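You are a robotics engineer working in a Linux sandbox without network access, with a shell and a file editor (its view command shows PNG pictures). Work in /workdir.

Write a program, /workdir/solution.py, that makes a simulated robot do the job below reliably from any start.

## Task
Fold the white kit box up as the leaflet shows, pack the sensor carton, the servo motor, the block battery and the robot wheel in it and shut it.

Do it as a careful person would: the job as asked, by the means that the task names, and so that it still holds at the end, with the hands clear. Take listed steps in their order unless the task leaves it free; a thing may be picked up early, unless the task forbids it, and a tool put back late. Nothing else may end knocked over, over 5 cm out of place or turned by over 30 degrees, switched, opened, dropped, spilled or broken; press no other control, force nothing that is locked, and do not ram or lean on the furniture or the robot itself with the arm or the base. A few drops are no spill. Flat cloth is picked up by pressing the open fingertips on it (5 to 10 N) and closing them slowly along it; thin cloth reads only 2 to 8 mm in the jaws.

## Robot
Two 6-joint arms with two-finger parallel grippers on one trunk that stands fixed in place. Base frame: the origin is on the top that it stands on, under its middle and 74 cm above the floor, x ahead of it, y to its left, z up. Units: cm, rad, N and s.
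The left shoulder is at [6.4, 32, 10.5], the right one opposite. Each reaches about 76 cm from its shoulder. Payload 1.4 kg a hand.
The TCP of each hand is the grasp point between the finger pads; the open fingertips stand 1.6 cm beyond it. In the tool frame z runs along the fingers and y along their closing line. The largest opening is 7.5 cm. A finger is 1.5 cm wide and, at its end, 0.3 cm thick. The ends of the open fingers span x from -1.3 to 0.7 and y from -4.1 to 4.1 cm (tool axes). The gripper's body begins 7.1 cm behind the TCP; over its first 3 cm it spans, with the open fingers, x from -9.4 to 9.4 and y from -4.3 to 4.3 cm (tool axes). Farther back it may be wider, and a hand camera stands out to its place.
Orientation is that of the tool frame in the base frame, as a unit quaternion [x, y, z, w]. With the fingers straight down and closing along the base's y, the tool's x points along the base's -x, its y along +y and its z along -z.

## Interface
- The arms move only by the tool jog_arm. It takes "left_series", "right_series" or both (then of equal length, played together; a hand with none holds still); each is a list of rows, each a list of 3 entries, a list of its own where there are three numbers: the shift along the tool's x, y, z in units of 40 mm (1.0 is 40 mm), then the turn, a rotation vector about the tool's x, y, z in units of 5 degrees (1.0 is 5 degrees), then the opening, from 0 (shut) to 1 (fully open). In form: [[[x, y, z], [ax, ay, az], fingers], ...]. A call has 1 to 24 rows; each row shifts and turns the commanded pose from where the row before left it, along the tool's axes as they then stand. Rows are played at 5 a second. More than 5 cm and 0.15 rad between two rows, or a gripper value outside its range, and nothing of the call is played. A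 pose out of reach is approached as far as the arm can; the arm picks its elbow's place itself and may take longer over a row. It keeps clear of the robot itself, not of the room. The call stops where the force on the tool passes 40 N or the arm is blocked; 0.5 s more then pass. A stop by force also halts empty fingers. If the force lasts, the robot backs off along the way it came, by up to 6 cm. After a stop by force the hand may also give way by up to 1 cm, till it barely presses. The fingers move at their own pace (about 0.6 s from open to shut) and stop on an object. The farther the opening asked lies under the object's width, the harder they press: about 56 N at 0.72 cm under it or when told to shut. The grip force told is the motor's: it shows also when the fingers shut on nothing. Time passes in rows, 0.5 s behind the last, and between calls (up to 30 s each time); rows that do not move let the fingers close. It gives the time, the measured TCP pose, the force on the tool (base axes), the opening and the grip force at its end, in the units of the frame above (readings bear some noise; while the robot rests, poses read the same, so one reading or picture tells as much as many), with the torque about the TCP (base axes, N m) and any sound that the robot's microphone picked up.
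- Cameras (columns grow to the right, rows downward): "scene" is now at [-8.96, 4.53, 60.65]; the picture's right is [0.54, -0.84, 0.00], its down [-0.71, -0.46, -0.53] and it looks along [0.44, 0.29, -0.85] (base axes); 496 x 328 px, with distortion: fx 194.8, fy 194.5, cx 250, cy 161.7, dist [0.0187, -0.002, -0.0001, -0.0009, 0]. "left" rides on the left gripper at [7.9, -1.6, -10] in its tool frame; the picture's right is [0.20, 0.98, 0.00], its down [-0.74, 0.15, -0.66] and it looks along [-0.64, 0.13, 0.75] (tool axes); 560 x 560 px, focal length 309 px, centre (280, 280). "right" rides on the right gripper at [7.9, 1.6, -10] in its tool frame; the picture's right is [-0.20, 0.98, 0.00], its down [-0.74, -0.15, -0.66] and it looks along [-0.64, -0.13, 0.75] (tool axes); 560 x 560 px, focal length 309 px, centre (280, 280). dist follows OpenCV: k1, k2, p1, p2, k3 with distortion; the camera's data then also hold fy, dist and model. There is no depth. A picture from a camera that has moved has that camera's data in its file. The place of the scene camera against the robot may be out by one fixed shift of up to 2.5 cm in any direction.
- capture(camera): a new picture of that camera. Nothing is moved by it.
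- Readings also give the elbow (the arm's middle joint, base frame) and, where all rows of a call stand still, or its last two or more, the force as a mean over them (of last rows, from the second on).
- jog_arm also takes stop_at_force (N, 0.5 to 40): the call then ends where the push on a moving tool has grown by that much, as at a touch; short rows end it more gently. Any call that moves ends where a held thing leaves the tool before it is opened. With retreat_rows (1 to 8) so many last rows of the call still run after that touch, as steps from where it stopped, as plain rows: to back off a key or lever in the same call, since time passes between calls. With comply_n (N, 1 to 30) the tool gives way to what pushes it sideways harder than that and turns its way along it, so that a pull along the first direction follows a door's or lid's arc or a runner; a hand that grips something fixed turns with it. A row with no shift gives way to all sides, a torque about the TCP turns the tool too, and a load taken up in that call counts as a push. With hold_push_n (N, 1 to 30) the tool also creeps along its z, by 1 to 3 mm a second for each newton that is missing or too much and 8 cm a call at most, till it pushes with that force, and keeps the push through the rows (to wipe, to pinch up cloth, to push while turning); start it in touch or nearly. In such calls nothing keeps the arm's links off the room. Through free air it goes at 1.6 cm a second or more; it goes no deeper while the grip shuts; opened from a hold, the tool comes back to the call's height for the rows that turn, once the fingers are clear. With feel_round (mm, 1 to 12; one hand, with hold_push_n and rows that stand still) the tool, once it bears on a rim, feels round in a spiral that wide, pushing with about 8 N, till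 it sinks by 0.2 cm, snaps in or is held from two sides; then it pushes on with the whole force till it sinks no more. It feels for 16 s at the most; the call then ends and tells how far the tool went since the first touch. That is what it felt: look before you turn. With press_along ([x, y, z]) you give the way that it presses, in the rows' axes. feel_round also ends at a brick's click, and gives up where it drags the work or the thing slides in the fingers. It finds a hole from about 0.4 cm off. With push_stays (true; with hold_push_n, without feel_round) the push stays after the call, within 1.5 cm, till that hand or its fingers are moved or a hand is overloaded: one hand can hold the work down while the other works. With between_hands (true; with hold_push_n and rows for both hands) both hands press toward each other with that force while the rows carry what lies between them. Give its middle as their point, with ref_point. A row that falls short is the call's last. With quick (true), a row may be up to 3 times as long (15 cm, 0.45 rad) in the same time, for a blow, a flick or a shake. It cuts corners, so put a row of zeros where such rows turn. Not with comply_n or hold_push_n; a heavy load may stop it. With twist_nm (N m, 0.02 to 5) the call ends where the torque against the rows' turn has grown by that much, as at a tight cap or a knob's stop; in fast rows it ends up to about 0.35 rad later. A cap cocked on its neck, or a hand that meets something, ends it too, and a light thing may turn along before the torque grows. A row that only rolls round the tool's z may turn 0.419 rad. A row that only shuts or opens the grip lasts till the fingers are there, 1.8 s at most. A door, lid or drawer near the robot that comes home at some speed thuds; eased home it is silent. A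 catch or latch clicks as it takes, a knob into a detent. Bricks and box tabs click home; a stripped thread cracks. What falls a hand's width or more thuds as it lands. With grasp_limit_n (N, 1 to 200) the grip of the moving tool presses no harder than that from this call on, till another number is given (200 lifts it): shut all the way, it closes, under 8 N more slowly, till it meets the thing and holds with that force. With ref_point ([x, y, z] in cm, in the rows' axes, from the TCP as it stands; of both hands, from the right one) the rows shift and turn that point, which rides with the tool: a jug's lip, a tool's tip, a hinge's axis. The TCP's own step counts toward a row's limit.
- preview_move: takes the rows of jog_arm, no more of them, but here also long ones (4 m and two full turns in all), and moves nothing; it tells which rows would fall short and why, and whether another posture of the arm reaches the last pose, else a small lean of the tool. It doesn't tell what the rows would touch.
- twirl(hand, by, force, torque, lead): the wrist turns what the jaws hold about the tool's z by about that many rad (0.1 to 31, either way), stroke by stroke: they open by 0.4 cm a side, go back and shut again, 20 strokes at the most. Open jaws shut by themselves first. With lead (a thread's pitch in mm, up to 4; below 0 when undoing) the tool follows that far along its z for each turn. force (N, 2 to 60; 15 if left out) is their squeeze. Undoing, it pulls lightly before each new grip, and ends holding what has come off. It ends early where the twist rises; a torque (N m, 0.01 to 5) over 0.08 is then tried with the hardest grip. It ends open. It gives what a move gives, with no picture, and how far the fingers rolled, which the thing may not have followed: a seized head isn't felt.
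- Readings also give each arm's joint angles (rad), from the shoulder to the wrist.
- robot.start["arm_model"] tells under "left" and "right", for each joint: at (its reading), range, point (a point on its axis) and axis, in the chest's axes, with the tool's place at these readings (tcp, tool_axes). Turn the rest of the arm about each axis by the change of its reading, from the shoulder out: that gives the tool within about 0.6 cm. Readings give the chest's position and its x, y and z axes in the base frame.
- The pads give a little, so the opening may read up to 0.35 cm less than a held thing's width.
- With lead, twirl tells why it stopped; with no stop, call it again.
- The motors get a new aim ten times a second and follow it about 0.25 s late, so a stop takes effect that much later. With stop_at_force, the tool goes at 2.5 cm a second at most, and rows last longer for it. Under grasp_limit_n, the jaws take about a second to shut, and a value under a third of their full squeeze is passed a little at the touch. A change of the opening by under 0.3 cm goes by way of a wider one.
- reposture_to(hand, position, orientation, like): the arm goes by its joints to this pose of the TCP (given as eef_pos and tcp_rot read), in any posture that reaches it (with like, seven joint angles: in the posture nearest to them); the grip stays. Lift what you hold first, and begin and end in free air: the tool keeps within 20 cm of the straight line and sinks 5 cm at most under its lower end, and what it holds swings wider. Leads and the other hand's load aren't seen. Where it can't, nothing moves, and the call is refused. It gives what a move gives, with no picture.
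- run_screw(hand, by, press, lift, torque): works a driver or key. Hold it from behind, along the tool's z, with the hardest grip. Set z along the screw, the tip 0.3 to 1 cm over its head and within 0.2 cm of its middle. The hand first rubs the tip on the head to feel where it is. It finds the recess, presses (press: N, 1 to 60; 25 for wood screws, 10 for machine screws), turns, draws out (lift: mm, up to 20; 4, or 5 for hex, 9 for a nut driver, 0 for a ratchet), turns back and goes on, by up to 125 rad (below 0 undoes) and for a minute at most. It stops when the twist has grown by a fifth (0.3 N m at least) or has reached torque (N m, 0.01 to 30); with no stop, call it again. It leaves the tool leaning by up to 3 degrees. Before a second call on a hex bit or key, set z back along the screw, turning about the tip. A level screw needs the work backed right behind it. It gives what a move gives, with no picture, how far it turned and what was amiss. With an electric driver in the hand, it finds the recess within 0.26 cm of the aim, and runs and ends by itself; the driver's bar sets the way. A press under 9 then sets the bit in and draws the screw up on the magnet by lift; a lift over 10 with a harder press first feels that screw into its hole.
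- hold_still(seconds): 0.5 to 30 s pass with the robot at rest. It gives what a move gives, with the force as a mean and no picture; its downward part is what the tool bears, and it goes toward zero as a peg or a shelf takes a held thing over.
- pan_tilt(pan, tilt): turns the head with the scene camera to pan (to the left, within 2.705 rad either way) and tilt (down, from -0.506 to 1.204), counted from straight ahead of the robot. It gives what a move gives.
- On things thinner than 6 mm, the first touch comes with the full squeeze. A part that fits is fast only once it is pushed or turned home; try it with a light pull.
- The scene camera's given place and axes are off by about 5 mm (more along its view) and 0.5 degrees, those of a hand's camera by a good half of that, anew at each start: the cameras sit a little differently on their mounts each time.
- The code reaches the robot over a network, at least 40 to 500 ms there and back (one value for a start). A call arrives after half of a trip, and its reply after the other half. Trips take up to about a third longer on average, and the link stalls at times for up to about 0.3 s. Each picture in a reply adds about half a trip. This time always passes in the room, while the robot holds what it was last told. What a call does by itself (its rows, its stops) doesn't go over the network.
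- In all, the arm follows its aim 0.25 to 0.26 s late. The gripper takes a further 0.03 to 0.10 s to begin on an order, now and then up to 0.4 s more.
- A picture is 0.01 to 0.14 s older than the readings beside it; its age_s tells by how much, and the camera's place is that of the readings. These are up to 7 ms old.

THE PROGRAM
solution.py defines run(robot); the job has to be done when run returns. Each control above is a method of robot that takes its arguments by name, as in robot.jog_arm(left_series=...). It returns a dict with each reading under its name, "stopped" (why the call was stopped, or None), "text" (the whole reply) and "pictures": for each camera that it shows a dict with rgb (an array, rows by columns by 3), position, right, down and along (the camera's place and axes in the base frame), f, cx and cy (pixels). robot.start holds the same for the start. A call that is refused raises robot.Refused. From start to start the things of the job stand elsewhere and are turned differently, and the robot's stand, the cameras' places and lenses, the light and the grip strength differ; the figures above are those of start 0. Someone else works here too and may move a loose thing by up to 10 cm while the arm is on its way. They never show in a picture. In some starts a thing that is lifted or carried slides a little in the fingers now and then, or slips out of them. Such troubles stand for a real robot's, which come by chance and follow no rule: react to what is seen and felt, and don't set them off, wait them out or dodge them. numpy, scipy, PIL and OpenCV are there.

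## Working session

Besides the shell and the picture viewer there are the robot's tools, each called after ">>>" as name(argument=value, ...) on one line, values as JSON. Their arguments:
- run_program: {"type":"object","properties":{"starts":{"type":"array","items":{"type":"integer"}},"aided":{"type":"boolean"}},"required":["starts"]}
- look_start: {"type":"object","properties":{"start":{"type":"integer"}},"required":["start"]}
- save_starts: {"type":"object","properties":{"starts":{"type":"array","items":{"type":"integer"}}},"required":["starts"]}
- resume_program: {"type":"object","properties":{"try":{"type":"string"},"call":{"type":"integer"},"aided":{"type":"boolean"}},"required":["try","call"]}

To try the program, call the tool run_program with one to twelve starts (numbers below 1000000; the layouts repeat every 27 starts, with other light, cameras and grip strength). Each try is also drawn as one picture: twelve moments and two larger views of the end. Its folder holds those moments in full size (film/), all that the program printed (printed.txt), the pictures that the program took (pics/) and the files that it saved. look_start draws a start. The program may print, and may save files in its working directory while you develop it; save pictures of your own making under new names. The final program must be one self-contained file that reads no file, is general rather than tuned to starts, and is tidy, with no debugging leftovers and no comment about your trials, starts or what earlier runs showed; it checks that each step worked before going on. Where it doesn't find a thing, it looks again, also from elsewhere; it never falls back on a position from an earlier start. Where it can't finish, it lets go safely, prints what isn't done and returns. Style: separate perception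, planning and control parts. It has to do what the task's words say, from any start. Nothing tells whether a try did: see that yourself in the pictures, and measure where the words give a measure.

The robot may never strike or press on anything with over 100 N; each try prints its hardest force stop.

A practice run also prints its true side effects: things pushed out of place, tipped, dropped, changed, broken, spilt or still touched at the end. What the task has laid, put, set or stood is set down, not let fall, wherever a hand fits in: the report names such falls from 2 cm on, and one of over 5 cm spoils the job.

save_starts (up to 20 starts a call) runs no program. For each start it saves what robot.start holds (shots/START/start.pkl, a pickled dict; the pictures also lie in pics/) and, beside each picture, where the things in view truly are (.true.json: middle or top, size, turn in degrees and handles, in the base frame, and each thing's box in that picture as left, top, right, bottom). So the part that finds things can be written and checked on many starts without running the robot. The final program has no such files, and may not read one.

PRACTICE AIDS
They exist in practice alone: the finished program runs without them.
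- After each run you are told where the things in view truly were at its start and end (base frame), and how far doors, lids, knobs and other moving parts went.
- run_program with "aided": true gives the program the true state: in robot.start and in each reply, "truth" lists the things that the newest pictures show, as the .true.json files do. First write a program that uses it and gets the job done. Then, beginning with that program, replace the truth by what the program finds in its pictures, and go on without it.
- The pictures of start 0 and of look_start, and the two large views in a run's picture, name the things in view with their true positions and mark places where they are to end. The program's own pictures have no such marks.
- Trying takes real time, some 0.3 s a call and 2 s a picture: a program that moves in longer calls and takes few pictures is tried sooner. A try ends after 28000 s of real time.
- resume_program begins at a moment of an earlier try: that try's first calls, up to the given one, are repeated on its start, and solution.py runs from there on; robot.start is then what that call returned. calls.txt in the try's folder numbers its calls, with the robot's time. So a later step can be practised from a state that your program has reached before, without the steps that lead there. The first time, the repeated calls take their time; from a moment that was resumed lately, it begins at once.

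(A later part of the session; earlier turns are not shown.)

```bash
cd /workdir; cat src/a_geometry.py
```

```text
"""Folds the kit box, packs the four parts into it and shuts it.

Lengths are in cm, angles of hinges in degrees, other angles in rad. The box frame has u toward the
front wall, v to the left of that and z up, with its origin on the table under the middle of the bottom.
"""
import itertools

import cv2
import numpy as np
from scipy.ndimage import map_coordinates
from scipy.sparse.csgraph import dijkstra
from scipy.spatial import ConvexHull
from scipy.spatial.transform import Rotation

# ======================================================================================================
# Models: the arms, the hands and the box
# ======================================================================================================

HANDS = ('left', 'right')
SIDE = {'left': 1, 'right': -1}
OTHER = {'left': 'right', 'right': 'left'}
X, Y, Z = np.eye(3)


def unit(v):
    v = np.asarray(v, float)
    return v / (np.linalg.norm(v, axis=-1, keepdims=True) + 1e-12)


def skew(v):
    return np.array([[0, -v[2], v[1]], [v[2], 0, -v[0]], [-v[1], v[0], 0]])


def turn(axis, angle):
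    """Rotation matrices about a unit axis, for one angle or an array of them."""
    k, a = skew(axis), np.asarray(angle, float)[..., None, None]
    return np.eye(3) + np.sin(a) * k + (1 - np.cos(a)) * (k @ k)


def from_rotvec(w):
    return Rotation.from_rotvec(w).as_matrix()


def to_rotvec(R):
    return Rotation.from_matrix(R).as_rotvec()


def frame(fingers, closing):
    """The tool's axes for these directions of the fingers and of their closing line."""
    z = unit(fingers)
    y = unit(np.asarray(closing, float) - z * (z @ closing))
    return np.column_stack([np.cross(y, z), y, z])


JOINT_MIN = np.array([-2.583, -1.536, 0.035, -1.536, 0.035, -2.059])
JOINT_MAX = np.array([3.019, 2.059, 3.054, 1.536, 3.107, 2.059])
JOINT_STIFFNESS = np.array([80, 80, 80, 10.5, 10.5, 10.5])
JOINT_LAG = np.radians([0.28, 0.55, 0.5, 0.52, 0.52, 0.4])
UPPER_ARM, FOREARM, WRIST = 26.4, np.array([24.5, 0, 6.0]), 7.4
WRIST_TO_TCP = np.array([4.4, 0, 16.63])
FLANGE = turn(Y, np.pi / 2)
FULL_OPENING = 7.5
TIP_Z = 1.6


def shoulder(hand):
    return np.array([6.0, 30.0 * SIDE[hand], 10.5])


def arm_chain(hand, q):
    """Points on the six joint axes, these axes, and the TCP's position and axes."""
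    s, q = -SIDE[hand], np.moveaxis(np.asarray(q, float), -1, 0)
    base = turn(Z, s * q[0])
    upper = base @ turn(Y, q[1])
    fore = upper @ turn(Y, q[2] - np.pi / 2)
    link = fore @ turn(Y, q[3])
    wrist = link @ turn(Z, -s * (q[4] - np.pi / 2))
    R = wrist @ turn(X, s * q[5]) @ FLANGE
    points = [shoulder(hand) + 0 * base[..., 0], shoulder(hand) + 2 * base[..., 0]]
    points.append(points[-1] + UPPER_ARM * upper[..., 2])
    points.append(points[-1] + fore @ FOREARM)
    points += [points[-1] + WRIST * link[..., 0]] * 2
    axes = [s * base[..., 2], base[..., 1], base[..., 1], base[..., 1], -s * link[..., 2], s * wrist[..., 0]]
    return points, axes, points[-1] + R @ WRIST_TO_TCP, R


def forward(hand, q):
    return arm_chain(hand, q)[2:]


def inverse(hand, p, R):
    """Joint angles for TCP poses, and their margin to the nearest limit (negative: out of reach)."""
    s = -SIDE[hand]
    w = p - R @ WRIST_TO_TCP - shoulder(hand)
    azimuth = np.arctan2(w[..., 1], w[..., 0])
    M = turn(Z, -azimuth) @ R @ FLANGE.T
    yaw = np.arcsin(np.clip(M[..., 1, 0], -1, 1))
    pitch = (np.arctan2(-M[..., 2, 0], M[..., 0, 0]) + np.pi / 2) % (2 * np.pi) - np.pi / 2
    N = turn(Z, -yaw) @ turn(Y, -pitch) @ M
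    out = np.hypot(w[..., 0], w[..., 1]) - 2 - WRIST * np.cos(pitch)
    up = w[..., 2] + WRIST * np.sin(pitch)
    span, fore = np.hypot(out, up), np.linalg.norm(FOREARM)
    bend = np.arccos(np.clip((span ** 2 - UPPER_ARM ** 2 - fore ** 2) / (2 * UPPER_ARM * fore), -1, 1))
    lift = np.arctan2(out, up) - np.arctan2(fore * np.sin(bend), UPPER_ARM + fore * np.cos(bend))
    elbow = bend + np.arctan2(FOREARM[2], FOREARM[0])
    q = np.stack([s * azimuth, lift, elbow, pitch - lift - elbow + np.pi / 2, np.pi / 2 - s * yaw,
                  s * np.arctan2(N[..., 2, 1], N[..., 1, 1])], -1)
    margin = np.minimum(np.minimum(q - JOINT_MIN, JOINT_MAX - q).min(-1), (UPPER_ARM + fore - span) / 8)
    return q, margin


def jacobian(hand, q, at):
    """Motion (rows: shift, turn) of the tool at the place `at` for each joint (columns)."""
    points, axes, _, _ = arm_chain(hand, q)
    return np.array([np.r_[np.cross(a, at - p), a] for p, a in zip(points, axes)]).T


def fingertip(finger, opening):
    """The end of a finger (+1 or -1; 0 for the point between them) in the tool frame."""
    return np.array([0.1, finger * opening / 2, TIP_Z])


# Cross-sections of a finger from its tip back: z, x of the back edge, and its thickness.
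FINGER_SECTIONS = ((1.6, -0.5, 0.22), (-1.45, -3.8, 0.62), (-3.3, -6.3, 1.45), (-4.4, -9.2, 1.9), (-7.1, -9.4, 2.7))
FINGER_FRONT = 0.7


class Panel:
    """A rigid piece of the blank: its outline lying flat, its hinge and the edges that are cut."""

    def __init__(self, parent, pivot, axis, outline, cuts):
        self.parent, self.outline = parent, np.array(outline, float)
        self.pivot, self.axis = np.array([*pivot, CARD / 2]), np.array([*axis, 0.0])
        ends = np.roll(self.outline, -1, 0)
        normals = unit((ends - self.outline) @ [[0, -1], [1, 0]])
        self.normals = normals * np.sign(((self.outline - self.outline.mean(0)) * normals).sum(1))[:, None]
        self.cuts = [(self.outline[i], ends[i], self.normals[i]) for i in cuts]


CARD = 0.3
HALF_WIDTH, HALF_LENGTH, WALL = 8.15, 6.66, 4.69


def blank_panels():
    def both(half):
        return half + [(u, -v) for u, v in half[::-1]]

    panels = {
        'bottom': Panel(None, (0, 0), (0, 0), both([(6.66, 8.15), (-6.66, 8.15)]), ()),
        'front wall': Panel('bottom', (6.66, 0), (0, -1), both([(11.35, 8.27), (7.2, 8.27), (6.66, 8.15)]), (0, 4)),
        'wall top': Panel('front wall', (11.35, 0), (0, -1), both([(12.03, 7.85), (11.35, 7.88)]), ()),
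        'inner wall': Panel('wall top', (12.03, 0), (0, -1), both([(16.4, 7.55), (12.03, 7.85)]), (0, 2)),
        'back wall': Panel('bottom', (-6.66, 0), (0, 1), both([(-6.66, 8.14), (-11.38, 8.14)]), (0, 2)),
        'lid': Panel('back wall', (-11.38, 0), (0, 1), both([(-11.38, 7.72), (-23.63, 7.72)]), ()),
        'flap': Panel('lid', (-23.63, 0), (0, 1), both([(-23.63, 7.17), (-27.48, 6.08)]), (0, 1, 2)),
    }
    panels['inner wall'].cuts.append((np.array([16.4, -2.75]), np.array([16.4, 2.75]), X[:2]))
    for s in (1, -1):
        m = np.array([1, s])
        panels['side', s] = Panel('bottom', m * (0, 8.15), (s, 0),
                                  m * [(6.33, 8.15), (6.33, 12.84), (-6.33, 12.84), (-6.33, 8.15)], (1,))
        panels['front ear', s] = Panel(('side', s), m * (6.33, 10), (0, -1), m * [
            (6.33, 8.47), (12.24, 8.47), (12.24, 11.62), (10.25, 12.64), (6.33, 12.64)], range(4))
        panels['back ear', s] = Panel(('side', s), m * (-6.33, 10), (0, 1), m * [
            (-6.33, 8.48), (-11.78, 8.48), (-11.78, 11.62), (-9.78, 12.65), (-6.33, 12.65)], range(4))
        panels['wing', s] = Panel('lid', m * (-17, 7.72), (s, 0), m * [
            (-12.1, 7.72), (-12.2, 8.45), (-12.75, 9.25), (-13.6, 10.0), (-14.8, 10.8), (-16.35, 11.55),
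            (-21.45, 11.53), (-22.85, 7.72)], range(7))
        panels['inner wall'].cuts.append((m * (16.72, 2.9), m * (16.72, 6.05), X[:2]))
        panels['bottom'].cuts += [(m * (5.76, 2.58), m * (5.76, 6.32), X[:2]), (m * (6.24, 2.58), m * (6.24, 6.32), -X[:2])]
    return panels


PANELS = blank_panels()
HINGES = [name for name in PANELS if name != 'bottom']


def fold(angles):
    """For each panel the rotation and shift that take it from the flat blank to its place in the box frame."""
    placed = {'bottom': (np.eye(3), np.zeros(3))}
    for name in HINGES:
        panel = PANELS[name]
        R, t = placed[panel.parent]
        bend = turn(panel.axis, np.radians(angles.get(name, 0.0)))
        placed[name] = R @ bend, t + R @ (panel.pivot - bend @ panel.pivot)
    return placed
```

```bash
cd /workdir; cat src/b_track.py
```

```text
# ======================================================================================================
# Perception
# ======================================================================================================

class View:
    """A picture with its camera."""

    def __init__(self, picture):
        self.rgb = np.asarray(picture['rgb'])
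        self.position = np.array(picture['position'], float)
        self.axes = Rotation.from_matrix(np.column_stack([picture[k] for k in ('right', 'down', 'along')])).as_matrix()
        self.focal = np.array([picture['f'], picture.get('fy', picture['f'])])
        self.centre = np.array([picture['cx'], picture['cy']])
        self.radial = np.array(picture.get('dist', [0, 0]), float)[:2]
        self.size = np.array(self.rgb.shape[1::-1])
        self.hidden = np.zeros(self.rgb.shape[:2], np.uint8)

    def pixels(self, local):
        """Where points given in the camera's axes show."""
        xy = local[..., :2] / np.maximum(local[..., 2:], 0.5)
        r2 = np.minimum((xy ** 2).sum(-1, keepdims=True), 4)
        return xy * (1 + self.radial[0] * r2 + self.radial[1] * r2 ** 2) * self.focal + self.centre

    def project(self, points):
        return self.pixels((points - self.position) @ self.axes)

    def hide(self, points):
        """Marks the convex hull of these points as hidden by the robot."""
        if ((points - self.position) @ self.axes[:, 2]).min() > 0.5:
            hull = cv2.convexHull(np.clip(self.project(points), -5000, 5000).astype(np.int32))
            cv2.fillConvexPoly(self.hidden, hull, 1)
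            cv2.polylines(self.hidden, [hull], True, 1, int(self.size[0] / 40))

    def sees(self, pixels):
        inside = ((pixels > 3) & (pixels < self.size - 4)).all(-1)
        i = np.clip(pixels, 0, self.size - 1).astype(int)
        return inside & (self.hidden[i[..., 1], i[..., 0]] == 0)


def sample(image, pixels):
    return map_coordinates(image, [pixels[..., 1], pixels[..., 0]], order=1, mode='nearest')


def edge_samples(spacing=0.35):
    """Points along all cut edges of the flat blank: panel index, place, and outward direction."""
    rows = []
    for i, panel in enumerate(PANELS.values()):
        for a, b, normal in panel.cuts:
            n = int(np.linalg.norm(b - a) / spacing)
            rows += [(i, *(a + (b - a) * (k + 0.5) / n), CARD / 2, *normal, 0) for k in range(n)]
    rows = np.array(rows)
    return rows[:, 0].astype(int), rows[:, 1:4], rows[:, 4:]


EDGE_PANEL, EDGE_POINT, EDGE_OUTWARD = edge_samples()


def covered(points, eye, placed):
    """Which points of the box frame lie behind a panel, seen from the eye."""
    result = np.zeros(len(points), bool)
    for name, (R, t) in placed.items():
        panel, start, end = PANELS[name], (eye - t) @ R, (points - t) @ R
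        ray = end - start
        for height in (0, CARD):
            share = (height - start[2]) / np.where(abs(ray[:, 2]) < 1e-9, 1e-9, ray[:, 2])
            hit = start[:2] + share[:, None] * ray[:, :2]
            within = (hit @ panel.normals.T - (panel.outline * panel.normals).sum(1) < 0.05).all(1)
            result |= within & (share > 0) & ((1 - share) * np.linalg.norm(ray, axis=1) > 0.15) & \
                ((abs(end[:, 2] - CARD / 2) > CARD / 2 + 0.01) | (height == CARD * (start[2] > 0)))
    return result


class Edges:
    """The cut edges of the box as a camera at this pose in the box frame should show them."""

    def __init__(self, view, eye, axes, angles):
        placed = fold(angles)
        R = np.array([placed[name][0] for name in PANELS])[EDGE_PANEL]
        t = np.array([placed[name][1] for name in PANELS])[EDGE_PANEL]
        middle = np.einsum('nij,nj->ni', R, EDGE_POINT) + t
        outward = np.einsum('nij,nj->ni', R, EDGE_OUTWARD)
        toward = unit(eye - middle)
        facing = (toward * R[:, :, 2]).sum(1)
        points = middle + R[:, :, 2] * np.sign(facing)[:, None] * CARD / 2
        local = (points - eye) @ axes
        pixels = view.pixels(local)
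        along = unit(view.pixels(local + 0.05 * np.cross(R[:, :, 2], outward) @ axes) - pixels)
        normals = along @ [[0, 1], [-1, 0]]
        normals *= np.sign(((view.pixels(local + 0.05 * outward @ axes) - pixels) * normals).sum(1))[:, None]
        cut_shows = (toward * outward).sum(1) > 0.15
        keep = view.sees(pixels) & (local[:, 2] > 4) & ((abs(facing) > 0.12) | cut_shows) & ~covered(points, eye, placed)
        self.placed, self.view, self.axes = placed, view, axes
        self.panel, self.points, self.local = EDGE_PANEL[keep], points[keep], local[keep]
        self.pixels, self.normals = pixels[keep], normals[keep]
        self.darkens = (cut_shows | ((R[:, 2, 2] > 0.95) & (middle[:, 2] < 1)))[keep]

    def shift(self, motion):
        """How the edges move in the picture as their points move like this in the box frame."""
        return (self.view.pixels(self.local + 1e-3 * motion @ self.axes) - self.pixels) / 1e-3

    def shifts(self, eye, hinges):
        """Picture motion for a shift and a turn of the camera and for each of these hinges."""
        motions = [-np.broadcast_to(a, self.points.shape) for a in (X, Y, Z)]
        motions += [np.cross(self.points - eye, a) for a in (X, Y, Z)]
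        for name in hinges:
            R, t = self.placed[name]
            moved = np.isin(self.panel, CARRIED[name])[:, None]
            motions.append(moved * np.cross(R @ PANELS[name].axis, self.points - R @ PANELS[name].pivot - t) * np.pi / 180)
        return np.stack([self.shift(m) for m in motions], -1)


def carried_by(name):
    return [list(PANELS).index(name)] + [i for k, p in PANELS.items() if p.parent == name for i in carried_by(k)]


CARRIED = {name: carried_by(name) for name in HINGES}


class EdgeFit:
    """Fits the camera's pose in the box frame and some hinge angles to the card's edges in a picture."""

    def __init__(self, view, eye, axes, angles, hinges, covariance):
        self.view, self.eye, self.axes, self.angles, self.hinges = view, eye, axes, angles, hinges
        self.prior, self.prior_weight = covariance, np.linalg.inv(covariance)
        self.image = np.log(view.rgb[..., 2].astype(np.float32) + 25)
        self.sharp = cv2.GaussianBlur(self.image, (0, 0), 0.8)
        self.rng = np.random.default_rng(0)

    def state(self, x):
        angles = {**self.angles, **{name: self.angles.get(name, 0) + a for name, a in zip(self.hinges, x[6:])}}
        return self.eye + x[:3], from_rotvec(x[3:6]) @ self.axes, angles

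    def edges(self, x):
        eye, axes, angles = self.state(x)
        edges = Edges(self.view, eye, axes, angles)
        return edges, edges.shifts(eye, self.hinges)

    def search(self, x, covariance, blur, count, keep):
        """The best few of many random guesses, judged on a blurred picture."""
        edges, shifts = self.edges(x)
        pick = self.rng.permutation(len(edges.pixels))[:160]
        soft = cv2.GaussianBlur(self.image, (0, 0), blur)
        slope = np.dstack([cv2.Sobel(soft, cv2.CV_32F, 1, 0), cv2.Sobel(soft, cv2.CV_32F, 0, 1)]) * blur / 8
        slope[self.view.hidden > 0] = 0
        slope[[0, -1]], slope[:, [0, -1]] = 0, 0
        steps = self.rng.standard_normal((count, len(x))) @ np.linalg.cholesky(covariance).T
        steps[0] = 0
        moved = edges.pixels[pick] + (steps @ shifts[pick].reshape(-1, len(x)).T).reshape(count, -1, 2)
        i = np.clip(moved + 0.5, 0, self.view.size - 1).astype(int)
        fall = -(slope[i[..., 1], i[..., 0]] * edges.normals[pick]).sum(-1)
        score = np.tanh(np.where(edges.darkens[pick], fall, abs(fall) / 2) / 0.05).sum(1)
        score -= 0.3 * (((x + steps) @ self.prior_weight) * (x + steps)).sum(1)
        chosen = []
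        for k in np.argsort(-score)[:200]:
            if len(chosen) < keep and all(np.linalg.norm(moved[k] - moved[j], axis=1).mean() > 2 * blur for j in chosen):
                chosen.append(k)
        return x + steps[chosen]

    def refine(self, x, reaches):
        """Draws each edge to the nearest step in the picture, in ever shorter reaches."""
        for reach in reaches:
            edges, shifts = self.edges(x)
            offsets = np.arange(-reach - 1, reach + 1.01, 0.5)
            values = sample(self.sharp, edges.pixels[:, None] + edges.normals[:, None] * offsets[:, None])
            fall = values[:, :-2] - values[:, 2:]
            fall = np.where(edges.darkens[:, None], fall, abs(fall))
            best = (np.minimum(fall, 0.12 + fall / 8) * np.exp(-0.5 * (offsets[1:-1] / reach) ** 2))[:, 1:-1].argmax(1) + 1
            before, peak, after = (fall[np.arange(len(best)), best + k] for k in (-1, 0, 1))
            found = offsets[best + 1] + 0.25 * np.clip((after - before) / (2 * peak - before - after + 1e-6), -2, 2)
            strength = np.clip((peak - 0.015) / 0.03, 0, 1)
            J = np.einsum('ni,nik->nk', edges.normals, shifts)
            step = np.zeros(len(x))
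            for _ in range(5):
                weight = strength / (1 + ((found - J @ step) / (0.3 * reach)) ** 2) / max(1.5, reach / 3) ** 2
                information = J.T @ (J * weight[:, None]) + self.prior_weight
                step = np.linalg.solve(information, J.T @ (weight * found) - self.prior_weight @ x)
            x = x + step
        matched = (abs(found - J @ step) < 1.0) & (strength > 0.5)
        return dict(x=x, covariance=np.linalg.inv(information), edges=edges, matched=matched,
                    score=matched.sum() - 0.5 * (~matched & edges.darkens).sum() - x @ self.prior_weight @ x)

    def solve(self):
        x = np.zeros(len(self.prior))
        edges, shifts = self.edges(x)
        if len(edges.pixels) < 20:
            return None
        spread = np.sqrt(np.einsum('nik,kl,nil->n', shifts, self.prior, shifts).mean())
        starts, covariance = [x], self.prior * 1.5
        for blur, count in ((6, 8000), (3, 3000)):
            if spread > blur:
                starts = [y for start in starts for y in self.search(start, covariance, blur, count, 5 if len(starts) == 1 else 1)]
                J = shifts.reshape(-1, len(x))
                covariance = np.linalg.inv(self.prior_weight + 3 * J.T @ J / len(J) / (2 * blur) ** 2)
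        fits = [self.refine(start, (8, 6, 4, 3, 2)) for start in starts if len(self.edges(start)[0].pixels) >= 20]
        return max(fits, key=lambda fit: fit['score'], default=None)


class Estimate:
    """A Kalman filter over the errors of both arms and the pose of the box on the table.

    Each arm has 18 errors: its joints' zeros, the seat of its hand and the seat of its base.
    """

    ARM_SPREAD = np.r_[[0.012] * 3, [0.04] * 3, [0.25] * 3, [0.02] * 3, [0.3] * 3, [0.01] * 3]
    PICTURE_SPREAD = np.r_[[0.07] * 3, [0.003] * 3]
    SLOT = {'left': slice(0, 18), 'right': slice(18, 36), 'box': slice(36, 39)}

    def __init__(self):
        self.x = np.zeros(39)
        self.covariance = np.diag(np.r_[self.ARM_SPREAD, self.ARM_SPREAD, 1, 1, 1] ** 2)
        self.camera_seat = {hand: np.zeros(3) for hand in HANDS}
        self.angles = {name: 0.0 for name in HINGES}
        self.angle_spread = {name: 0.0 for name in HINGES}

    @property
    def origin(self):
        return np.array([*self.x[36:38], 0])

    @property
    def heading(self):
        return turn(Z, self.x[38])

    def place_box(self, pose, shift, twist):
        self.x[36:] = pose
        self.covariance[36:], self.covariance[:, 36:] = 0, 0
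        self.box_may_have_moved(shift, twist)

    def box_may_have_moved(self, shift, twist):
        self.covariance[36:, 36:] += np.diag([shift, shift, twist]) ** 2

    def expect(self, name, angle, spread):
        self.angles[name], self.angle_spread[name] = angle, spread

    @staticmethod
    def sensitivity(hand, q, at):
        points, _, _, R = arm_chain(hand, q)
        seat = np.block([[R, -skew(at - points[-1]) @ R], [0 * R, R]])
        base = np.block([[np.eye(3), -skew(at - shoulder(hand) * [1, 1, 0])], [0 * R, np.eye(3)]])
        return np.hstack([jacobian(hand, q, at), seat, base])

    def true_pose(self, hand, q):
        """Where the TCP truly is when the joints read q."""
        x = self.x[self.SLOT[hand]]
        points, _, _, R = arm_chain(hand, q + x[:6])
        wrist, R, lean = points[-1] + R @ x[6:9], R @ from_rotvec(x[9:12]), from_rotvec(x[15:])
        foot = shoulder(hand) * [1, 1, 0]
        return foot + x[12:15] + lean @ (wrist + R @ (WRIST_TO_TCP - self.camera_seat[hand]) - foot), lean @ R

    def joints_for(self, hand, p, R):
        """The joint readings at which the TCP truly has this pose."""
        x = self.x[self.SLOT[hand]]
        foot, lean = shoulder(hand) * [1, 1, 0], from_rotvec(x[15:])
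        wrist = foot + (p - R @ (WRIST_TO_TCP - self.camera_seat[hand]) - foot - x[12:15]) @ lean
        R = lean.T @ R @ from_rotvec(x[9:12]).T
        return inverse(hand, wrist + R @ (WRIST_TO_TCP - x[6:9]), R)[0] - x[:6]

    def correct(self, view, hand, q):
        """Moves the camera of a hand's picture to where it truly is."""
        (p, R), (true_p, true_R) = forward(hand, q), self.true_pose(hand, q)
        view.position = true_p + true_R @ ((view.position - p) @ R + self.camera_seat[hand])
        view.axes = true_R @ R.T @ view.axes

    def observation(self, hand, q, position):
        """How the state moves a hand camera against the box, in the box's axes."""
        H = np.zeros((6, 39))
        H[:, self.SLOT[hand]] = self.sensitivity(hand, q, position)
        H[:2, 36:38], H[:3, 38], H[5, 38] = -np.eye(2), np.cross(position - self.origin, Z), -1
        return np.kron(np.eye(2), self.heading.T) @ H

    def fit_box(self, view, hand, q):
        """Fits the box in a corrected picture and, if it matches, takes in what that tells."""
        H = self.observation(hand, q, view.position)
        hinges = [name for name in HINGES if self.angle_spread[name] > 0]
        prior = np.diag(np.r_[self.PICTURE_SPREAD, [self.angle_spread[name] for name in hinges]] ** 2)
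        prior[:6, :6] += H @ self.covariance @ H.T
        fitter = EdgeFit(view, (view.position - self.origin) @ self.heading, self.heading.T @ view.axes,
                         self.angles, hinges, prior)
        fit = self.last_fit = fitter.solve()
        if fit is None or fit['matched'].sum() < 40 or fit['matched'][fit['edges'].darkens].mean() < 0.6:
            return False
        gain = self.covariance @ H.T @ np.linalg.inv(prior[:6, :6])
        self.x = self.x + gain @ fit['x'][:6]
        self.covariance = self.covariance - gain @ (prior - fit['covariance'])[:6, :6] @ gain.T
        self.angles = fitter.state(fit['x'])[2]
        for name, variance in zip(hinges, np.diag(fit['covariance'])[6:]):
            self.angle_spread[name] = max(np.sqrt(variance), 0.7)
        return True


def hide_own_hand(view, p, R, opening):
    for finger in (1, -1):
        for a, b in zip(FINGER_SECTIONS, FINGER_SECTIONS[1:]):
            corners = [(x, finger * (opening / 2 + y), z) for z, back, thick in (a, b) for x in (FINGER_FRONT, back) for y in (0, thick)]
            view.hide(p + np.array(corners) @ R.T)
    view.hide(p + np.array(list(itertools.product((-9.4, 0.9), (-5.2, 5.2), (-6.3, -12)))) @ R.T)


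# The ends of the open fingers as their outlines show them to the hand's camera, in the tool frame.
OUTLINED_TIPS = np.array([[0.56, -3.96, 1.55], [0.56, 3.96, 1.55]])


def fingertip_pixel(grey, near):
    """The end of the dark finger that points up the picture near this pixel, or None."""
    left, top = (near - [26, 26]).astype(int)
    window = cv2.resize(grey[top:top + 60, left:left + 52], None, fx=4, fy=4, interpolation=cv2.INTER_LINEAR)
    dark, bright = np.percentile(window, 6), np.median(window[:100])
    labels = cv2.connectedComponents((window < (dark + bright) / 2).astype(np.uint8))[1]
    rows, columns = np.nonzero(labels == np.bincount(labels[-1], minlength=2)[1:].argmax() + 1)
    if bright - dark < 35 or len(rows) < 1500 or not 20 < rows.min() < 190:
        return None
    end = np.sort(rows)[20]
    return np.array([left + (columns[(rows > end + 6) & (rows < end + 24)].mean() + 0.5) / 4, top + (end + 0.5) / 4]) - 0.5


def camera_seat_error(grey, view, p, R):
    """How far the hand's camera sits from its stated place, in the tool's axes, judged by the open fingers."""
    tips = p + OUTLINED_TIPS @ R.T
    stated = view.project(tips)
    seen = [fingertip_pixel(grey, pixel) for pixel in stated]
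    if any(pixel is None for pixel in seen):
        return None
    motions = [np.broadcast_to(-a, tips.shape) for a in R.T] + [np.cross(tips - view.position, view.axes[:, 2])]
    J = np.column_stack([(view.project(tips + 1e-3 * m) - stated).ravel() / 1e-3 for m in motions])
    weights = np.diag(1 / np.array([0.3, 0.3, 0.3, 0.006]) ** 2)
    return np.linalg.solve(J.T @ J / 0.25 + weights, J.T @ (np.array(seen) - stated).ravel() / 0.25)[:3]
```

```bash
cd /workdir; cat src/c_plan.py src/d_control.py
```

```text
# ======================================================================================================
# Planning
# ======================================================================================================

class Stop:
    """One stop of a hand's path: a point of the tool, its place, the tool's axes and the opening.

    With a force, the arm is aimed so far beyond the place that the point presses with that force.
    """

    def __init__(self, place, axes, opening, point=None, force=(0, 0, 0)):
        self.place, self.axes, self.opening = np.array(place, float), axes, opening
        self.point = fingertip(0, 0) if point is None else point
        self.force = np.array(force, float)

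    @property
    def tcp(self):
        return self.place - self.axes @ self.point

    def but(self, **changes):
        return Stop(**{**vars(self), **changes})

    def shifted(self, by):
        return self.but(place=self.place + by)

    def backed(self, by):
        return self.but(place=self.place - by * self.axes[:, 2], force=np.zeros(3))

    def seen_from(self, origin, heading):
        return self.but(place=origin + heading @ self.place, axes=heading @ self.axes, force=heading @ self.force)


def between(a, b, step=1.0, twist=0.1):
    """Stops along the straight way from a to b, without a."""
    start, w = a.tcp + a.axes @ b.point, to_rotvec(b.axes @ a.axes.T)
    n = int(np.ceil(max(np.linalg.norm(b.place - start) / step, np.linalg.norm(w) / twist,
                        abs(b.opening - a.opening) / 2.5, np.linalg.norm(b.force - a.force) / 5, 1)))
    return [Stop(start + t * (b.place - start), from_rotvec(t * w) @ a.axes, a.opening + t * (b.opening - a.opening),
                 b.point, a.force + t * (b.force - a.force)) for t in np.arange(1, n + 1) / n]


def through(stops, step=1.0, twist=0.1):
    return [stop for a, b in zip(stops, stops[1:]) for stop in between(a, b, step, twist)]


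# Balls that fill a finger (from its inner face), the hand and its camera: x, y, z, radius.
FINGER_BALLS = np.array([(0.1, 0.1, 1.1, 0.5), (0, 0.2, -0.7, 0.6), (-1.8, 0.2, -0.8, 0.6),
                         (-0.2, 0.5, -2.8, 0.9), (-2.4, 0.5, -2.8, 0.9), (-4.6, 0.5, -3.1, 0.9)] +
                        [(x, 1.3, -5.7, 1.5) for x in (-8.1, -5.6, -3.1, -0.6)])
HAND_BALLS = np.array([(x, y, -8.4, 2.0) for x in (-7.5, -4.4, -1.2) for y in (-2.8, 2.8)] +
                      [(-4.4, 0, -11.6, 3.8), (-4.4, 0, -16.6, 3.8), (0.5, 0, -12, 2), (4.2, 0.8, -12, 1.8), (8.3, 1.6, -10.7, 2.4)])
TIP_BALLS, BLADE_BALLS = 6, 12
MAST_RADIUS = 3.7


def arm_balls(hand, q, opening):
    """Centres and radii of balls that fill an arm; the fingertips come first."""
    points, _, p, R = arm_chain(hand, q)
    fingers = np.repeat(FINGER_BALLS, 2, 0)
    balls = np.vstack([fingers, HAND_BALLS * [1, -SIDE[hand], 1, 1]])
    local = np.broadcast_to(balls[:, :3], (*np.shape(opening), len(balls), 3)).copy()
    local[..., :len(fingers), 1] = (fingers[:, 1] + np.asarray(opening)[..., None] / 2) * np.resize([1, -1], len(fingers))
    links = [points[3] + t * (points[2] - points[3]) for t in np.linspace(0, 1, 6)]
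    links += [points[2] + t * (points[1] - points[2]) for t in np.linspace(0.2, 1, 5)]
    centres = np.concatenate([p[..., None, :] + local @ np.swapaxes(R, -1, -2), np.stack(links, -2)], -2)
    return centres, np.r_[balls[:, 3], [3.8] * len(links)]


class Solid:
    """A convex body, given by its faces."""

    def __init__(self, corners):
        self.faces = np.unique(ConvexHull(corners).equations.round(4), axis=0)

    def distance(self, points):
        beyond = points @ self.faces[:, :3].T + self.faces[:, 3]
        return np.maximum(beyond.max(-1), 0.8 * np.linalg.norm(np.maximum(beyond, 0), axis=-1) - 1e3 * (beyond.max(-1) < 0))


def panel_distance(points, placed, names):
    """How far points of the box frame lie from the nearest of these panels."""
    nearest = np.full(points.shape[:-1], np.inf)
    for name in names:
        panel, (R, t) = PANELS[name], placed[name]
        local = (points - t) @ R
        beside = (local[..., :2] @ panel.normals.T - (panel.outline * panel.normals).sum(1)).max(-1)
        nearest = np.minimum(nearest, np.hypot(np.maximum(beside, 0), local[..., 2] - CARD / 2) - CARD / 2)
    return nearest


class Room:
    """What the arms have to keep clear of."""

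    def __init__(self, estimate):
        self.estimate, self.solids = estimate, {}

    def fixed_clearance(self, hand, centres, radii, skip=0):
        """Room toward the table, the mast, the arm's own shoulder and the things that stand about."""
        own = len(radii) - 11
        gaps = [(centres[..., skip:, 2] - radii[skip:]).min(-1),
                (np.linalg.norm(centres[..., :2], axis=-1) - MAST_RADIUS - radii).min(-1),
                (np.linalg.norm(centres[..., :own, None, :] - centres[..., None, -4:, :], axis=-1) - radii[:own, None] - [4, 4, 4.5, 5.5]).min((-1, -2)),
                (np.hypot(np.linalg.norm(centres[..., :own, :2] - shoulder(hand)[:2], axis=-1),
                          np.maximum(centres[..., :own, 2] - 8, 0)) - radii[:own] - 5.5).min(-1)]
        gaps += [(solid.distance(centres[..., skip:, :]) - radii[skip:]).min(-1) for solid in self.solids.values()]
        return np.min(gaps, 0)

    def box_clearance(self, centres, radii, angles, names=PANELS):
        local = (centres - self.estimate.origin) @ self.estimate.heading
        return (panel_distance(local, fold(angles), names) - radii).min(-1)

    @staticmethod
    def mutual_clearance(a, b):
        squares = (a[0] ** 2).sum(-1)[..., :, None] + (b[0] ** 2).sum(-1)[..., None, :] - 2 * a[0] @ np.swapaxes(b[0], -1, -2)
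        return (np.sqrt(np.maximum(squares, 0)) - a[1][:, None] - b[1]).min((-1, -2))

    def clearance(self, hand, q, opening, other):
        balls = arm_balls(hand, q, opening)
        return np.min([self.fixed_clearance(hand, *balls), self.box_clearance(*balls, self.estimate.angles),
                       self.mutual_clearance(balls, other) - 0.5], 0)

    def route(self, hand, start, goal, opening, other, margin=2.0):
        """Joint angles by way of which an arm gets from start to goal through free air, or None."""
        rng, scale = np.random.default_rng(0), np.array([30, 30, 25, 20, 17, 10])
        ends = self.clearance(hand, np.array([start, goal]), opening, other)

        def free(a, b):
            q = np.linspace(a, b, int(np.linalg.norm((b - a) * scale) / 1.5) + 2)
            needed = np.minimum(margin, np.min([gap - 0.3 + 0.1 * np.linalg.norm((q - end) * scale, axis=1)
                                                for gap, end in zip(ends, (start, goal))], 0))
            return (self.clearance(hand, q, opening, other) >= needed).all()

        if free(start, goal):
            return [goal]
        for count, spread in ((120, 0.3), (400, 0.6)):
            q = start + rng.uniform(-0.1, 1.1, (count, 1)) * (goal - start) + rng.normal(0, spread, (count, 6)) - [0, 0.15, 0.15, 0, 0, 0]
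            lifted = [inverse(hand, p + way * d, R)[0] for p, R in (forward(hand, start), forward(hand, goal))
                      for way in (Z, -R[:, 2]) for d in (3, 7)]
            q = np.clip(np.vstack([lifted, q]), JOINT_MIN + 0.06, JOINT_MAX - 0.06)
            q = np.vstack([start, goal, q[self.clearance(hand, q, opening, other) > margin]])
            lengths = np.linalg.norm((q[:, None] - q) * scale, axis=-1) + 3
            checked = set()
            for _ in range(250):
                cost, before = dijkstra(lengths ** 1.1, indices=0, return_predecessors=True)
                if np.isinf(cost[1]):
                    break
                path = [1]
                while path[-1]:
                    path.append(before[path[-1]])
                for a, b in zip(path, path[1:]):
                    if (a, b) not in checked and not free(q[a], q[b]):
                        lengths[a, b] = lengths[b, a] = 0
                        break
                    checked.add((a, b))
                else:
                    return [q[i] for i in path[-2::-1]]
        return None


# ======================================================================================================
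# Control
# ======================================================================================================

class Blocked(Exception):
    pass


class Arms:
    """Drives both arms to true poses, making up for the give and the friction of their joints."""

    def __init__(self, robot, estimate):
        self.robot, self.estimate, self.reading, self.sounds = robot, estimate, robot.start, []
        self.aim = {hand: self.joints(hand) for hand in HANDS}
        self.goal = dict(self.aim)
        self.lead = {hand: np.zeros(6) for hand in HANDS}
        self.opening = {hand: min(self.width(hand), FULL_OPENING) for hand in HANDS}
        self.grip_limit = {hand: 200 for hand in HANDS}

    def read_pose(self, hand):
        return np.array(self.reading[hand + '_eef_pos']), Rotation.from_quat(self.reading[hand + '_tcp_rot']).as_matrix()

    def joints(self, hand):
        return inverse(hand, *self.read_pose(hand))[0]

    def width(self, hand):
        return float(self.reading[hand + '_gripper_width'])

    def pose(self, hand):
        return self.estimate.true_pose(hand, self.joints(hand))

    def push(self, hand, at):
        """The force that the hand exerts at a place, give or take the joints' friction."""
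        J = jacobian(hand, self.joints(hand), at)[:3] / 100
        weights = 1 / (JOINT_LAG * JOINT_STIFFNESS)
        torques = (self.aim[hand] - self.joints(hand)) * JOINT_STIFFNESS
        return np.linalg.lstsq(J.T * weights[:, None], torques * weights, rcond=None)[0]

    def aims_for(self, hand, stops):
        aims = []
        for stop in stops:
            q = self.estimate.joints_for(hand, stop.tcp, stop.axes)
            self.lead[hand] = np.clip(self.lead[hand] + 3 * (q - self.goal[hand]), -JOINT_LAG, JOINT_LAG)
            self.goal[hand] = q
            load = jacobian(hand, q, stop.place)[:3].T @ stop.force / 100
            aims.append((q + self.lead[hand] + load / JOINT_STIFFNESS, stop.opening))
        return aims

    def follow(self, paths, grip_limit=None):
        """Plays a path of stops, five a second, for one hand or for both together."""
        self.play({hand: self.aims_for(hand, stops) for hand, stops in paths.items()}, grip_limit)

    def travel(self, hand, waypoints, opening):
        """Goes through free air by way of these joint angles."""
        self.lead[hand] = np.clip(3 * (waypoints[-1] - ([self.goal[hand]] + waypoints)[-2]), -JOINT_LAG, JOINT_LAG)
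        self.goal[hand] = waypoints[-1]
        self.play({hand: [(q, opening) for q in waypoints[:-1] + [waypoints[-1] + self.lead[hand]]]})

    def settle(self, hand, tolerance=0.12):
        """Works off what the joints' friction has left between the hand and its last stop."""
        for _ in range(3):
            error = self.goal[hand] - self.joints(hand)
            each = jacobian(hand, self.goal[hand], forward(hand, self.goal[hand])[0])[:3] * error
            if np.linalg.norm(each.sum(1)) < tolerance:
                return
            pulling = self.aim[hand] - self.joints(hand)
            lead = np.where(pulling * error > 0, np.clip(pulling, -1.5 * JOINT_LAG, 1.5 * JOINT_LAG), 0)
            lead = np.sign(error) * np.maximum(abs(lead), JOINT_LAG)
            self.lead[hand] = np.where(np.linalg.norm(each, axis=0) > tolerance / 3, lead, self.aim[hand] - self.goal[hand])
            self.play({hand: [(self.goal[hand] + self.lead[hand], self.opening[hand])]})

    def rows_for(self, hand, aims):
        poses = [forward(hand, q) for q in [self.aim[hand]] + [q for q, _ in aims]]
        return [[((b - a) @ R / 4).tolist(), (to_rotvec(R.T @ S) / np.radians(5)).tolist(), float(np.clip(opening / FULL_OPENING, 0, 1))]
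                for (a, R), (b, S), (_, opening) in zip(poses, poses[1:], aims)]

    def play(self, aims, grip_limit=None):
        count = max(map(len, aims.values()))
        last, fine = dict(self.aim), {hand: [] for hand in aims}
        for i in range(count):
            step = {hand: path[min(i, len(path) - 1)] for hand, path in aims.items()}
            n = max(rows_needed(hand, last[hand], q) for hand, (q, _) in step.items())
            for hand, (q, opening) in step.items():
                fine[hand] += [(last[hand] + (q - last[hand]) * (k + 1) / n, opening) for k in range(n)]
                last[hand] = q
        for i in range(0, max(map(len, fine.values())), 24):
            part = {hand: path[i:i + 24] for hand, path in fine.items()}
            options = {hand + '_series': self.rows_for(hand, path) for hand, path in part.items()}
            if grip_limit is not None:
                options['grasp_limit_n'] = grip_limit
            self.reading = self.robot.jog_arm(**options)
            self.sounds += [str(value) for key, value in self.reading.items() if 'sound' in key]
            trouble = None
            for hand, path in part.items():
                self.aim[hand], self.opening[hand] = path[-1]
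                short = [key for key in self.reading if key.startswith(hand) and 'out of reach' in key]
                if self.reading['stopped'] or short:
                    self.aim[hand] = self.goal[hand] = self.joints(hand)
                    trouble = self.reading['stopped'] or short[0]
            if trouble:
                raise Blocked(trouble)

    def wait(self, seconds):
        self.reading = self.robot.hold_still(seconds=seconds)


def rows_needed(hand, a, b):
    for n in itertools.count(1):
        p, R = forward(hand, np.linspace(a, b, n + 1))
        cosines = (np.einsum('nij,nij->n', R[1:], R[:-1]) - 1) / 2
        if np.linalg.norm(np.diff(p, axis=0), axis=1).max() < 4.5 and cosines.min() > np.cos(0.145):
            return n
```

```bash
cd /workdir; cat dev/harness.py; cat exp/p1.py; cat mk.sh last.sh tools/resume.py
```

```text
# ---------------------------------------------------------------- development harness
import pickle
np.set_printoptions(precision=2, suppress=True, linewidth=170)
RESUME = None
CAMERA_PLACE = {h: np.array([7.9, -1.6 * SIDE[h], -10]) for h in HANDS}
CAMERA_AXES = {h: Rotation.from_matrix(np.array([[0.2 * s, 0.98, 0], [-0.74, 0.15 * s, -0.66], [-0.64, 0.13 * s, 0.75]]).T).as_matrix() for h, s in SIDE.items()}
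SHORT = {'bottom': 'b', 'front wall': 'FW', 'wall top': 'WT', 'inner wall': 'IW', 'back wall': 'BW', 'lid': 'LID', 'flap': 'FL'}
TRUE = {'front wall': 'front wall', 'wall top': 'wall top', 'inner wall': 'inner wall', 'back wall': 'back wall', 'lid': 'lid', 'flap': 'lid flap'}
for s_, n_ in ((1, 'right'), (-1, 'left')):
    for k_, t_, a_ in (('side', 'side', 'S'), ('front ear', 'front ear', 'fe'), ('back ear', 'back ear', 'be'), ('wing', 'lid wing', 'W')):
        TRUE[k_, s_] = n_ + ' ' + t_; SHORT[k_, s_] = a_ + '+-'[s_ < 0]

class Rec:
    def __init__(self, robot):
        self.r = robot; self.start = robot.start; self.Refused = robot.Refused; self.log = [('start', {}, dict(robot.start))]; self.states = {}
    def __getattr__(self, n):
        def f(**k):
            out = getattr(self.r, n)(**k); self.log.append((n, k, dict(out)))
            for key in out:
                if 'out of reach' in key or 'sound' in key: print('  !', key, out[key])
            return out
        return f

class Dev:
    def __init__(self, robot, sim=None):
        self.robot = robot; self.sim = sim; self.E = Estimate(); self.arms = Arms(robot, self.E); self.mem = {}; self.ims = []; self.room = Room(self.E)
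        if RESUME:
            st = pickle.loads(bytes.fromhex(RESUME)); vars(self.E).update(st['E']); vars(self.arms).update(st['arms']); self.mem = st['mem']
        if 'solids' in self.mem: pass
        elif not sim:
            self.mem['solids'] = {}
            for n, t in self.things().items():
                if n in ('kit tray', 'kit box leaflet'):
                    a, b = t['size'][:2]; R = turn(Z, np.radians(t['yaw'])); c = np.array([*t['centre'][:2], 0])
                    self.mem['solids'][n] = [c + R @ [i * a / 2, j * b / 2 * (1 if z == 0 or n == 'kit tray' else .1), z] for i in (1, -1) for j in (1, -1) for z in (0, 2.4 if n == 'kit tray' else 26.5)]
        self.room.solids = {n: Solid(c) for n, c in self.mem.get('solids', {}).items()}
        if RESUME: pass
        elif sim: self.look('left')
        else:
            b = self.things()['white kit box']; self.E.place_box([*b['centre'][:2], np.radians(b['yaw'] - 90)], .5, .02)
    def mark(self, name):
        if self.sim: return
        self.robot.states[name] = (len(self.robot.log) - 1, pickle.dumps(dict(E={k: v for k, v in vars(self.E).items() if k != 'last_fit'}, mem=self.mem,
            arms={k: v for k, v in vars(self.arms).items() if k not in ('robot', 'estimate', 'reading')})))
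    def things(self): return {t['name'].replace('white kit box ', ''): t for t in self.robot.log[-1][2].get('truth', [])}
    def true_angles(self):
        if self.sim: A = self.sim.angles(); return {k: A[v] for k, v in TRUE.items()}
        T = self.things(); return {k: T[v]['now'] for k, v in TRUE.items() if v in T}
    def look(self, hand):
        if self.sim:
            o, B = self.sim.true_box(); self.E.place_box([*o[:2], np.arctan2(B[1, 0], B[0, 0])], .1, .01); self.E.angles.update(self.true_angles()); return True
        v = View(self.robot.capture(camera=hand)['pictures'][hand]); q = self.arms.joints(hand)
        self.E.correct(v, hand, q); hide_own_hand(v, *self.arms.pose(hand), self.arms.width(hand)); self.view = v
        self.E.angles.update(self.true_angles()); ok = self.E.fit_box(v, hand, q); f = self.E.last_fit
        print('  look', hand[0], ok, f and (int(f['matched'].sum()), len(f['matched']), f['x'][:3], np.degrees(f['x'][3:6])))
        return ok
    def base(self, stop): return stop.seen_from(self.E.origin, self.E.heading)
    def here(self, hand):
        p, R = self.E.true_pose(hand, self.arms.goal[hand]); B = self.E.heading
        return Stop((p - self.E.origin) @ B, B.T @ R, self.arms.opening[hand], np.zeros(3))
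    def tip(self, hand, finger=0):
        p, R = self.arms.pose(hand); return (p + R @ fingertip(finger, self.arms.width(hand)) - self.E.origin) @ self.E.heading
    def check(self, hand, stops):
        m = min(inverse(hand, s.tcp, s.axes)[1] for s in map(self.base, stops))
        if m < 0.03: print('  MARGIN', hand, round(m, 2))
    def go(self, hand, stops, step=1.0, twist=0.1, limit=None):
        self.check(hand, stops); last = self.mem.get(hand) or None
        self.arms.follow({hand: [self.base(s) for s in through([self.here(hand).but(force=self.mem.get(hand + 'F', np.zeros(3)))] + stops, step, twist)]}, limit)
        self.mem[hand + 'F'] = stops[-1].force
    def balls(self, hand): return arm_balls(hand, self.arms.joints(hand), self.arms.width(hand))
    def goto(self, hand, q, opening):
        way = self.room.route(hand, self.arms.goal[hand], q, max(opening, self.arms.width(hand)), self.balls(OTHER[hand]))
        if way is None: raise Blocked('no route for ' + hand)
        self.arms.travel(hand, way, opening); self.mem[hand + 'F'] = np.zeros(3)
    def fly(self, hand, stop):
        self.check(hand, [stop]); s = self.base(stop); self.goto(hand, self.E.joints_for(hand, s.tcp, s.axes), stop.opening)
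    def park(self, hand):
        q = np.array([-.1, -.1, 1.6, 1.2, 1.57, 0])
        if np.abs(q - self.arms.goal[hand]).max() > .01: self.goto(hand, q, 7.5)
    def rate(self, hand, stops, other=None, angles=None):
        S = [self.base(s) for s in stops]; q, m = inverse(hand, np.array([s.tcp for s in S]), np.array([s.axes for s in S]))
        b = arm_balls(hand, q, np.array([s.opening for s in S])); k = BLADE_BALLS
        g = [m.min() * 10, self.room.fixed_clearance(hand, *b, k).min(), self.room.box_clearance(b[0][:, k:], b[1][k:], angles or self.E.angles).min() + .5]
        if other is not None: g.append(self.room.mutual_clearance(b, other).min() - .5)
        return min(g), b
    def say(self, tag, hand=None, finger=0, view=None):
        out = '%-9s t%.0f ' % (tag, self.arms.reading['time'])
        if hand:
            t = self.tip(hand, finger); out += '%s tip %s F %s w %.2f ' % (hand[0], t, (self.arms.push(hand, self.E.origin + self.E.heading @ t) @ self.E.heading).round(0), self.arms.width(hand))
        out += ' '.join('%s%.0f' % (SHORT[k] + '=', a) for k, a in self.true_angles().items() if abs(a) > 0.7)
        if self.sim:
            o, B = self.sim.true_box(); out += ' box %s %.0f' % ((o - self.E.origin) @ self.E.heading, np.degrees(to_rotvec(B @ self.E.heading.T)[2]))
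            if self.sim.hits: out += ' HITS %s' % self.sim.hits; self.sim.hits = {}
            if view: self.ims.append(self.sim.render(*view, label=tag))
        elif 'white kit box' in self.things(): b = self.things()['white kit box']; out += ' box %s %s t%s' % (b['centre'], b['yaw'], b['tilt'])
        print(out)
    def calibrate(self, hand, count=6):
        rng = np.random.default_rng(1); q = rng.uniform([-1.4, -.6, .9, -.3, .6, -1.9], [1.5, 1., 2.5, 1.45, 2.5, 1.9], (300000, 6)); p, R = forward(hand, q)
        eye = p + R @ CAMERA_PLACE[hand]; t = np.einsum('nij,ni->nj', R @ CAMERA_AXES[hand], self.E.origin - eye)
        ok = (p[:, 2] > 6) & (p[:, 2] < 14) & (R[:, 2, 2] < -.6) & (p[:, 0] > 8) & (p[:, 0] < 38) & (t[:, 2] > 5) & (abs(t[:, 0] / t[:, 2]) < .3) & (abs(t[:, 1] / t[:, 2] + .4) < .2) & (np.linalg.norm(t, axis=1) < 32)
        q, eye = q[ok][:400], eye[ok][:400]; ok = self.room.clearance(hand, q, 7.5, self.balls(OTHER[hand])) > 3; q, eye = q[ok][:150], eye[ok][:150]; H = [self.E.observation(hand, a, b) for a, b in zip(q, eye)]; P = self.E.covariance; N = np.diag(self.E.PICTURE_SPREAD ** 2) * 2
        T = np.vstack([self.E.observation(hand, a, forward(hand, a)[0])[:3] for a in q]); T = T.T @ T; chosen = []
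        for _ in range(count):
            after = [P - P @ h.T @ np.linalg.solve(h @ P @ h.T + N, h @ P) for h in H]; i = int(np.argmin([(T * a).sum() for a in after])); P = after[i]; chosen.append(q[i])
        greys = []
        for a in sorted(chosen, key=lambda a: a[5]):
            self.goto(hand, a, 7.5); self.look(hand); greys.append(self.view.rgb.mean(2).astype(np.float32))
        v = View(self.robot.log[-1][2]['pictures'][hand]); e = camera_seat_error(np.percentile(greys, 70, axis=0).astype(np.float32), v, *self.arms.read_pose(hand)); print('seat', e)
        if e is not None: self.E.camera_seat[hand] = e

def run(robot):
    rec = Rec(robot)
    try: main(Dev(rec))
    finally:
        pickle.dump(rec.log, open('log.pkl', 'wb')); pickle.dump(rec.states, open('states.pkl', 'wb')); print('. ' * 0)
SIM=dict(box=(25.6,-11.7,101))
def lean(out, deg): return -Z*np.cos(np.radians(deg))+out*np.sin(np.radians(deg))
def pinch_lift(d,h,anchor,out,reach,hinge,press=18,squeeze=9,view=None):
    def mk(f):
        def st(deg,w,F=0,z=0,share=0):
            R=frame(lean(out,deg),out*f); off=np.array([0,f*w*share,0])
            return Stop(anchor+z*Z+R@off,R,w,fingertip(-f,w)+off,-F*Z)
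        return st
    f=max((1,-1),key=lambda f:d.rate(h,[mk(f)(0,7.5),mk(f)(35,5)])[0]); st=mk(f)
    w0=min(7.5,reach+.5)
    d.fly(h,st(-2,w0,z=4)); d.go(h,[st(-2.3,w0,z=.5)]); d.arms.settle(h); d.look(h)
    d.go(h,[st(-2.3,w0),st(-2.3,w0,press,share=.2)]); d.say('down',h,-f,view); d.say('',h,f); d.look(h)
    L=reach-hinge
    d.go(h,[st(-2.3,reach,press,share=.2).but(opening=0)]*5,limit=squeeze); d.say('pinch',h,-f,view); d.look(h)
    for th in (10,25,45,65):
        e=np.array([hinge+L*np.cos(np.radians(th)),L*np.sin(np.radians(th))-.3])
        d.go(h,[st(np.degrees(np.arctan2(e[1],e[0])),np.linalg.norm(e),press).but(opening=0)],twist=.04); d.say('th%d'%th,h,-f,view)
    d.look(h)
    return st,f
def main(d):
    h='right' if d.E.origin[1]<0 else 'left'
    if not d.sim and not RESUME:
        for k in (OTHER[h],h):
            d.park(OTHER[k]); d.calibrate(k)
        d.mark('cal')
    d.park(OTHER[h])
    for s in (1,-1):
        st,f=pinch_lift(d,h,np.array([0,5.9*s,.3]),Y*s,6.94,2.25,view=(0,10,(0,8*s,4),26))
        a=d.here(h); d.go(h,[a.shifted(Z*.3).but(opening=7.5)]*2,limit=200); d.go(h,[a.shifted(Z*6+Y*s*2).but(opening=7.5)]); d.say('free',h); d.E.box_may_have_moved(.5,.02); d.look(h)
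#!/bin/bash
cat src/[a-d]_*.py dev/harness.py "$@" > solution.py; python3 -m py_compile solution.py
#!/bin/bash
n=$(ls -d runs/* | tail -1 | cut -c6-8); date +%T
for d in runs/${n}_*; do echo $d; grep -v '^\.\.\.\.' $d/printed.txt | grep -v "${G:-^  look . True}" | tail -${T:-60} | cut -c1-${W:-190}; done
# usage: resume.py RUNDIR MARK -> patches solution.py with the state at that mark
import sys,pickle,glob
d=glob.glob(f'/workdir/runs/{sys.argv[1]}*')[0]; k,st=pickle.load(open(d+'/states.pkl','rb'))[sys.argv[2]]
total=len(open(d+'/calls.txt').read().strip().split('\n')); n=len(pickle.load(open(d+'/log.pkl','rb')))-1
s=open('/workdir/solution.py').read().replace('RESUME = None','RESUME = %r'%st.hex(),1)
open('/workdir/solution.py','w').write(s); print('try',d.split('/')[-1],'call',total-n+k)
```

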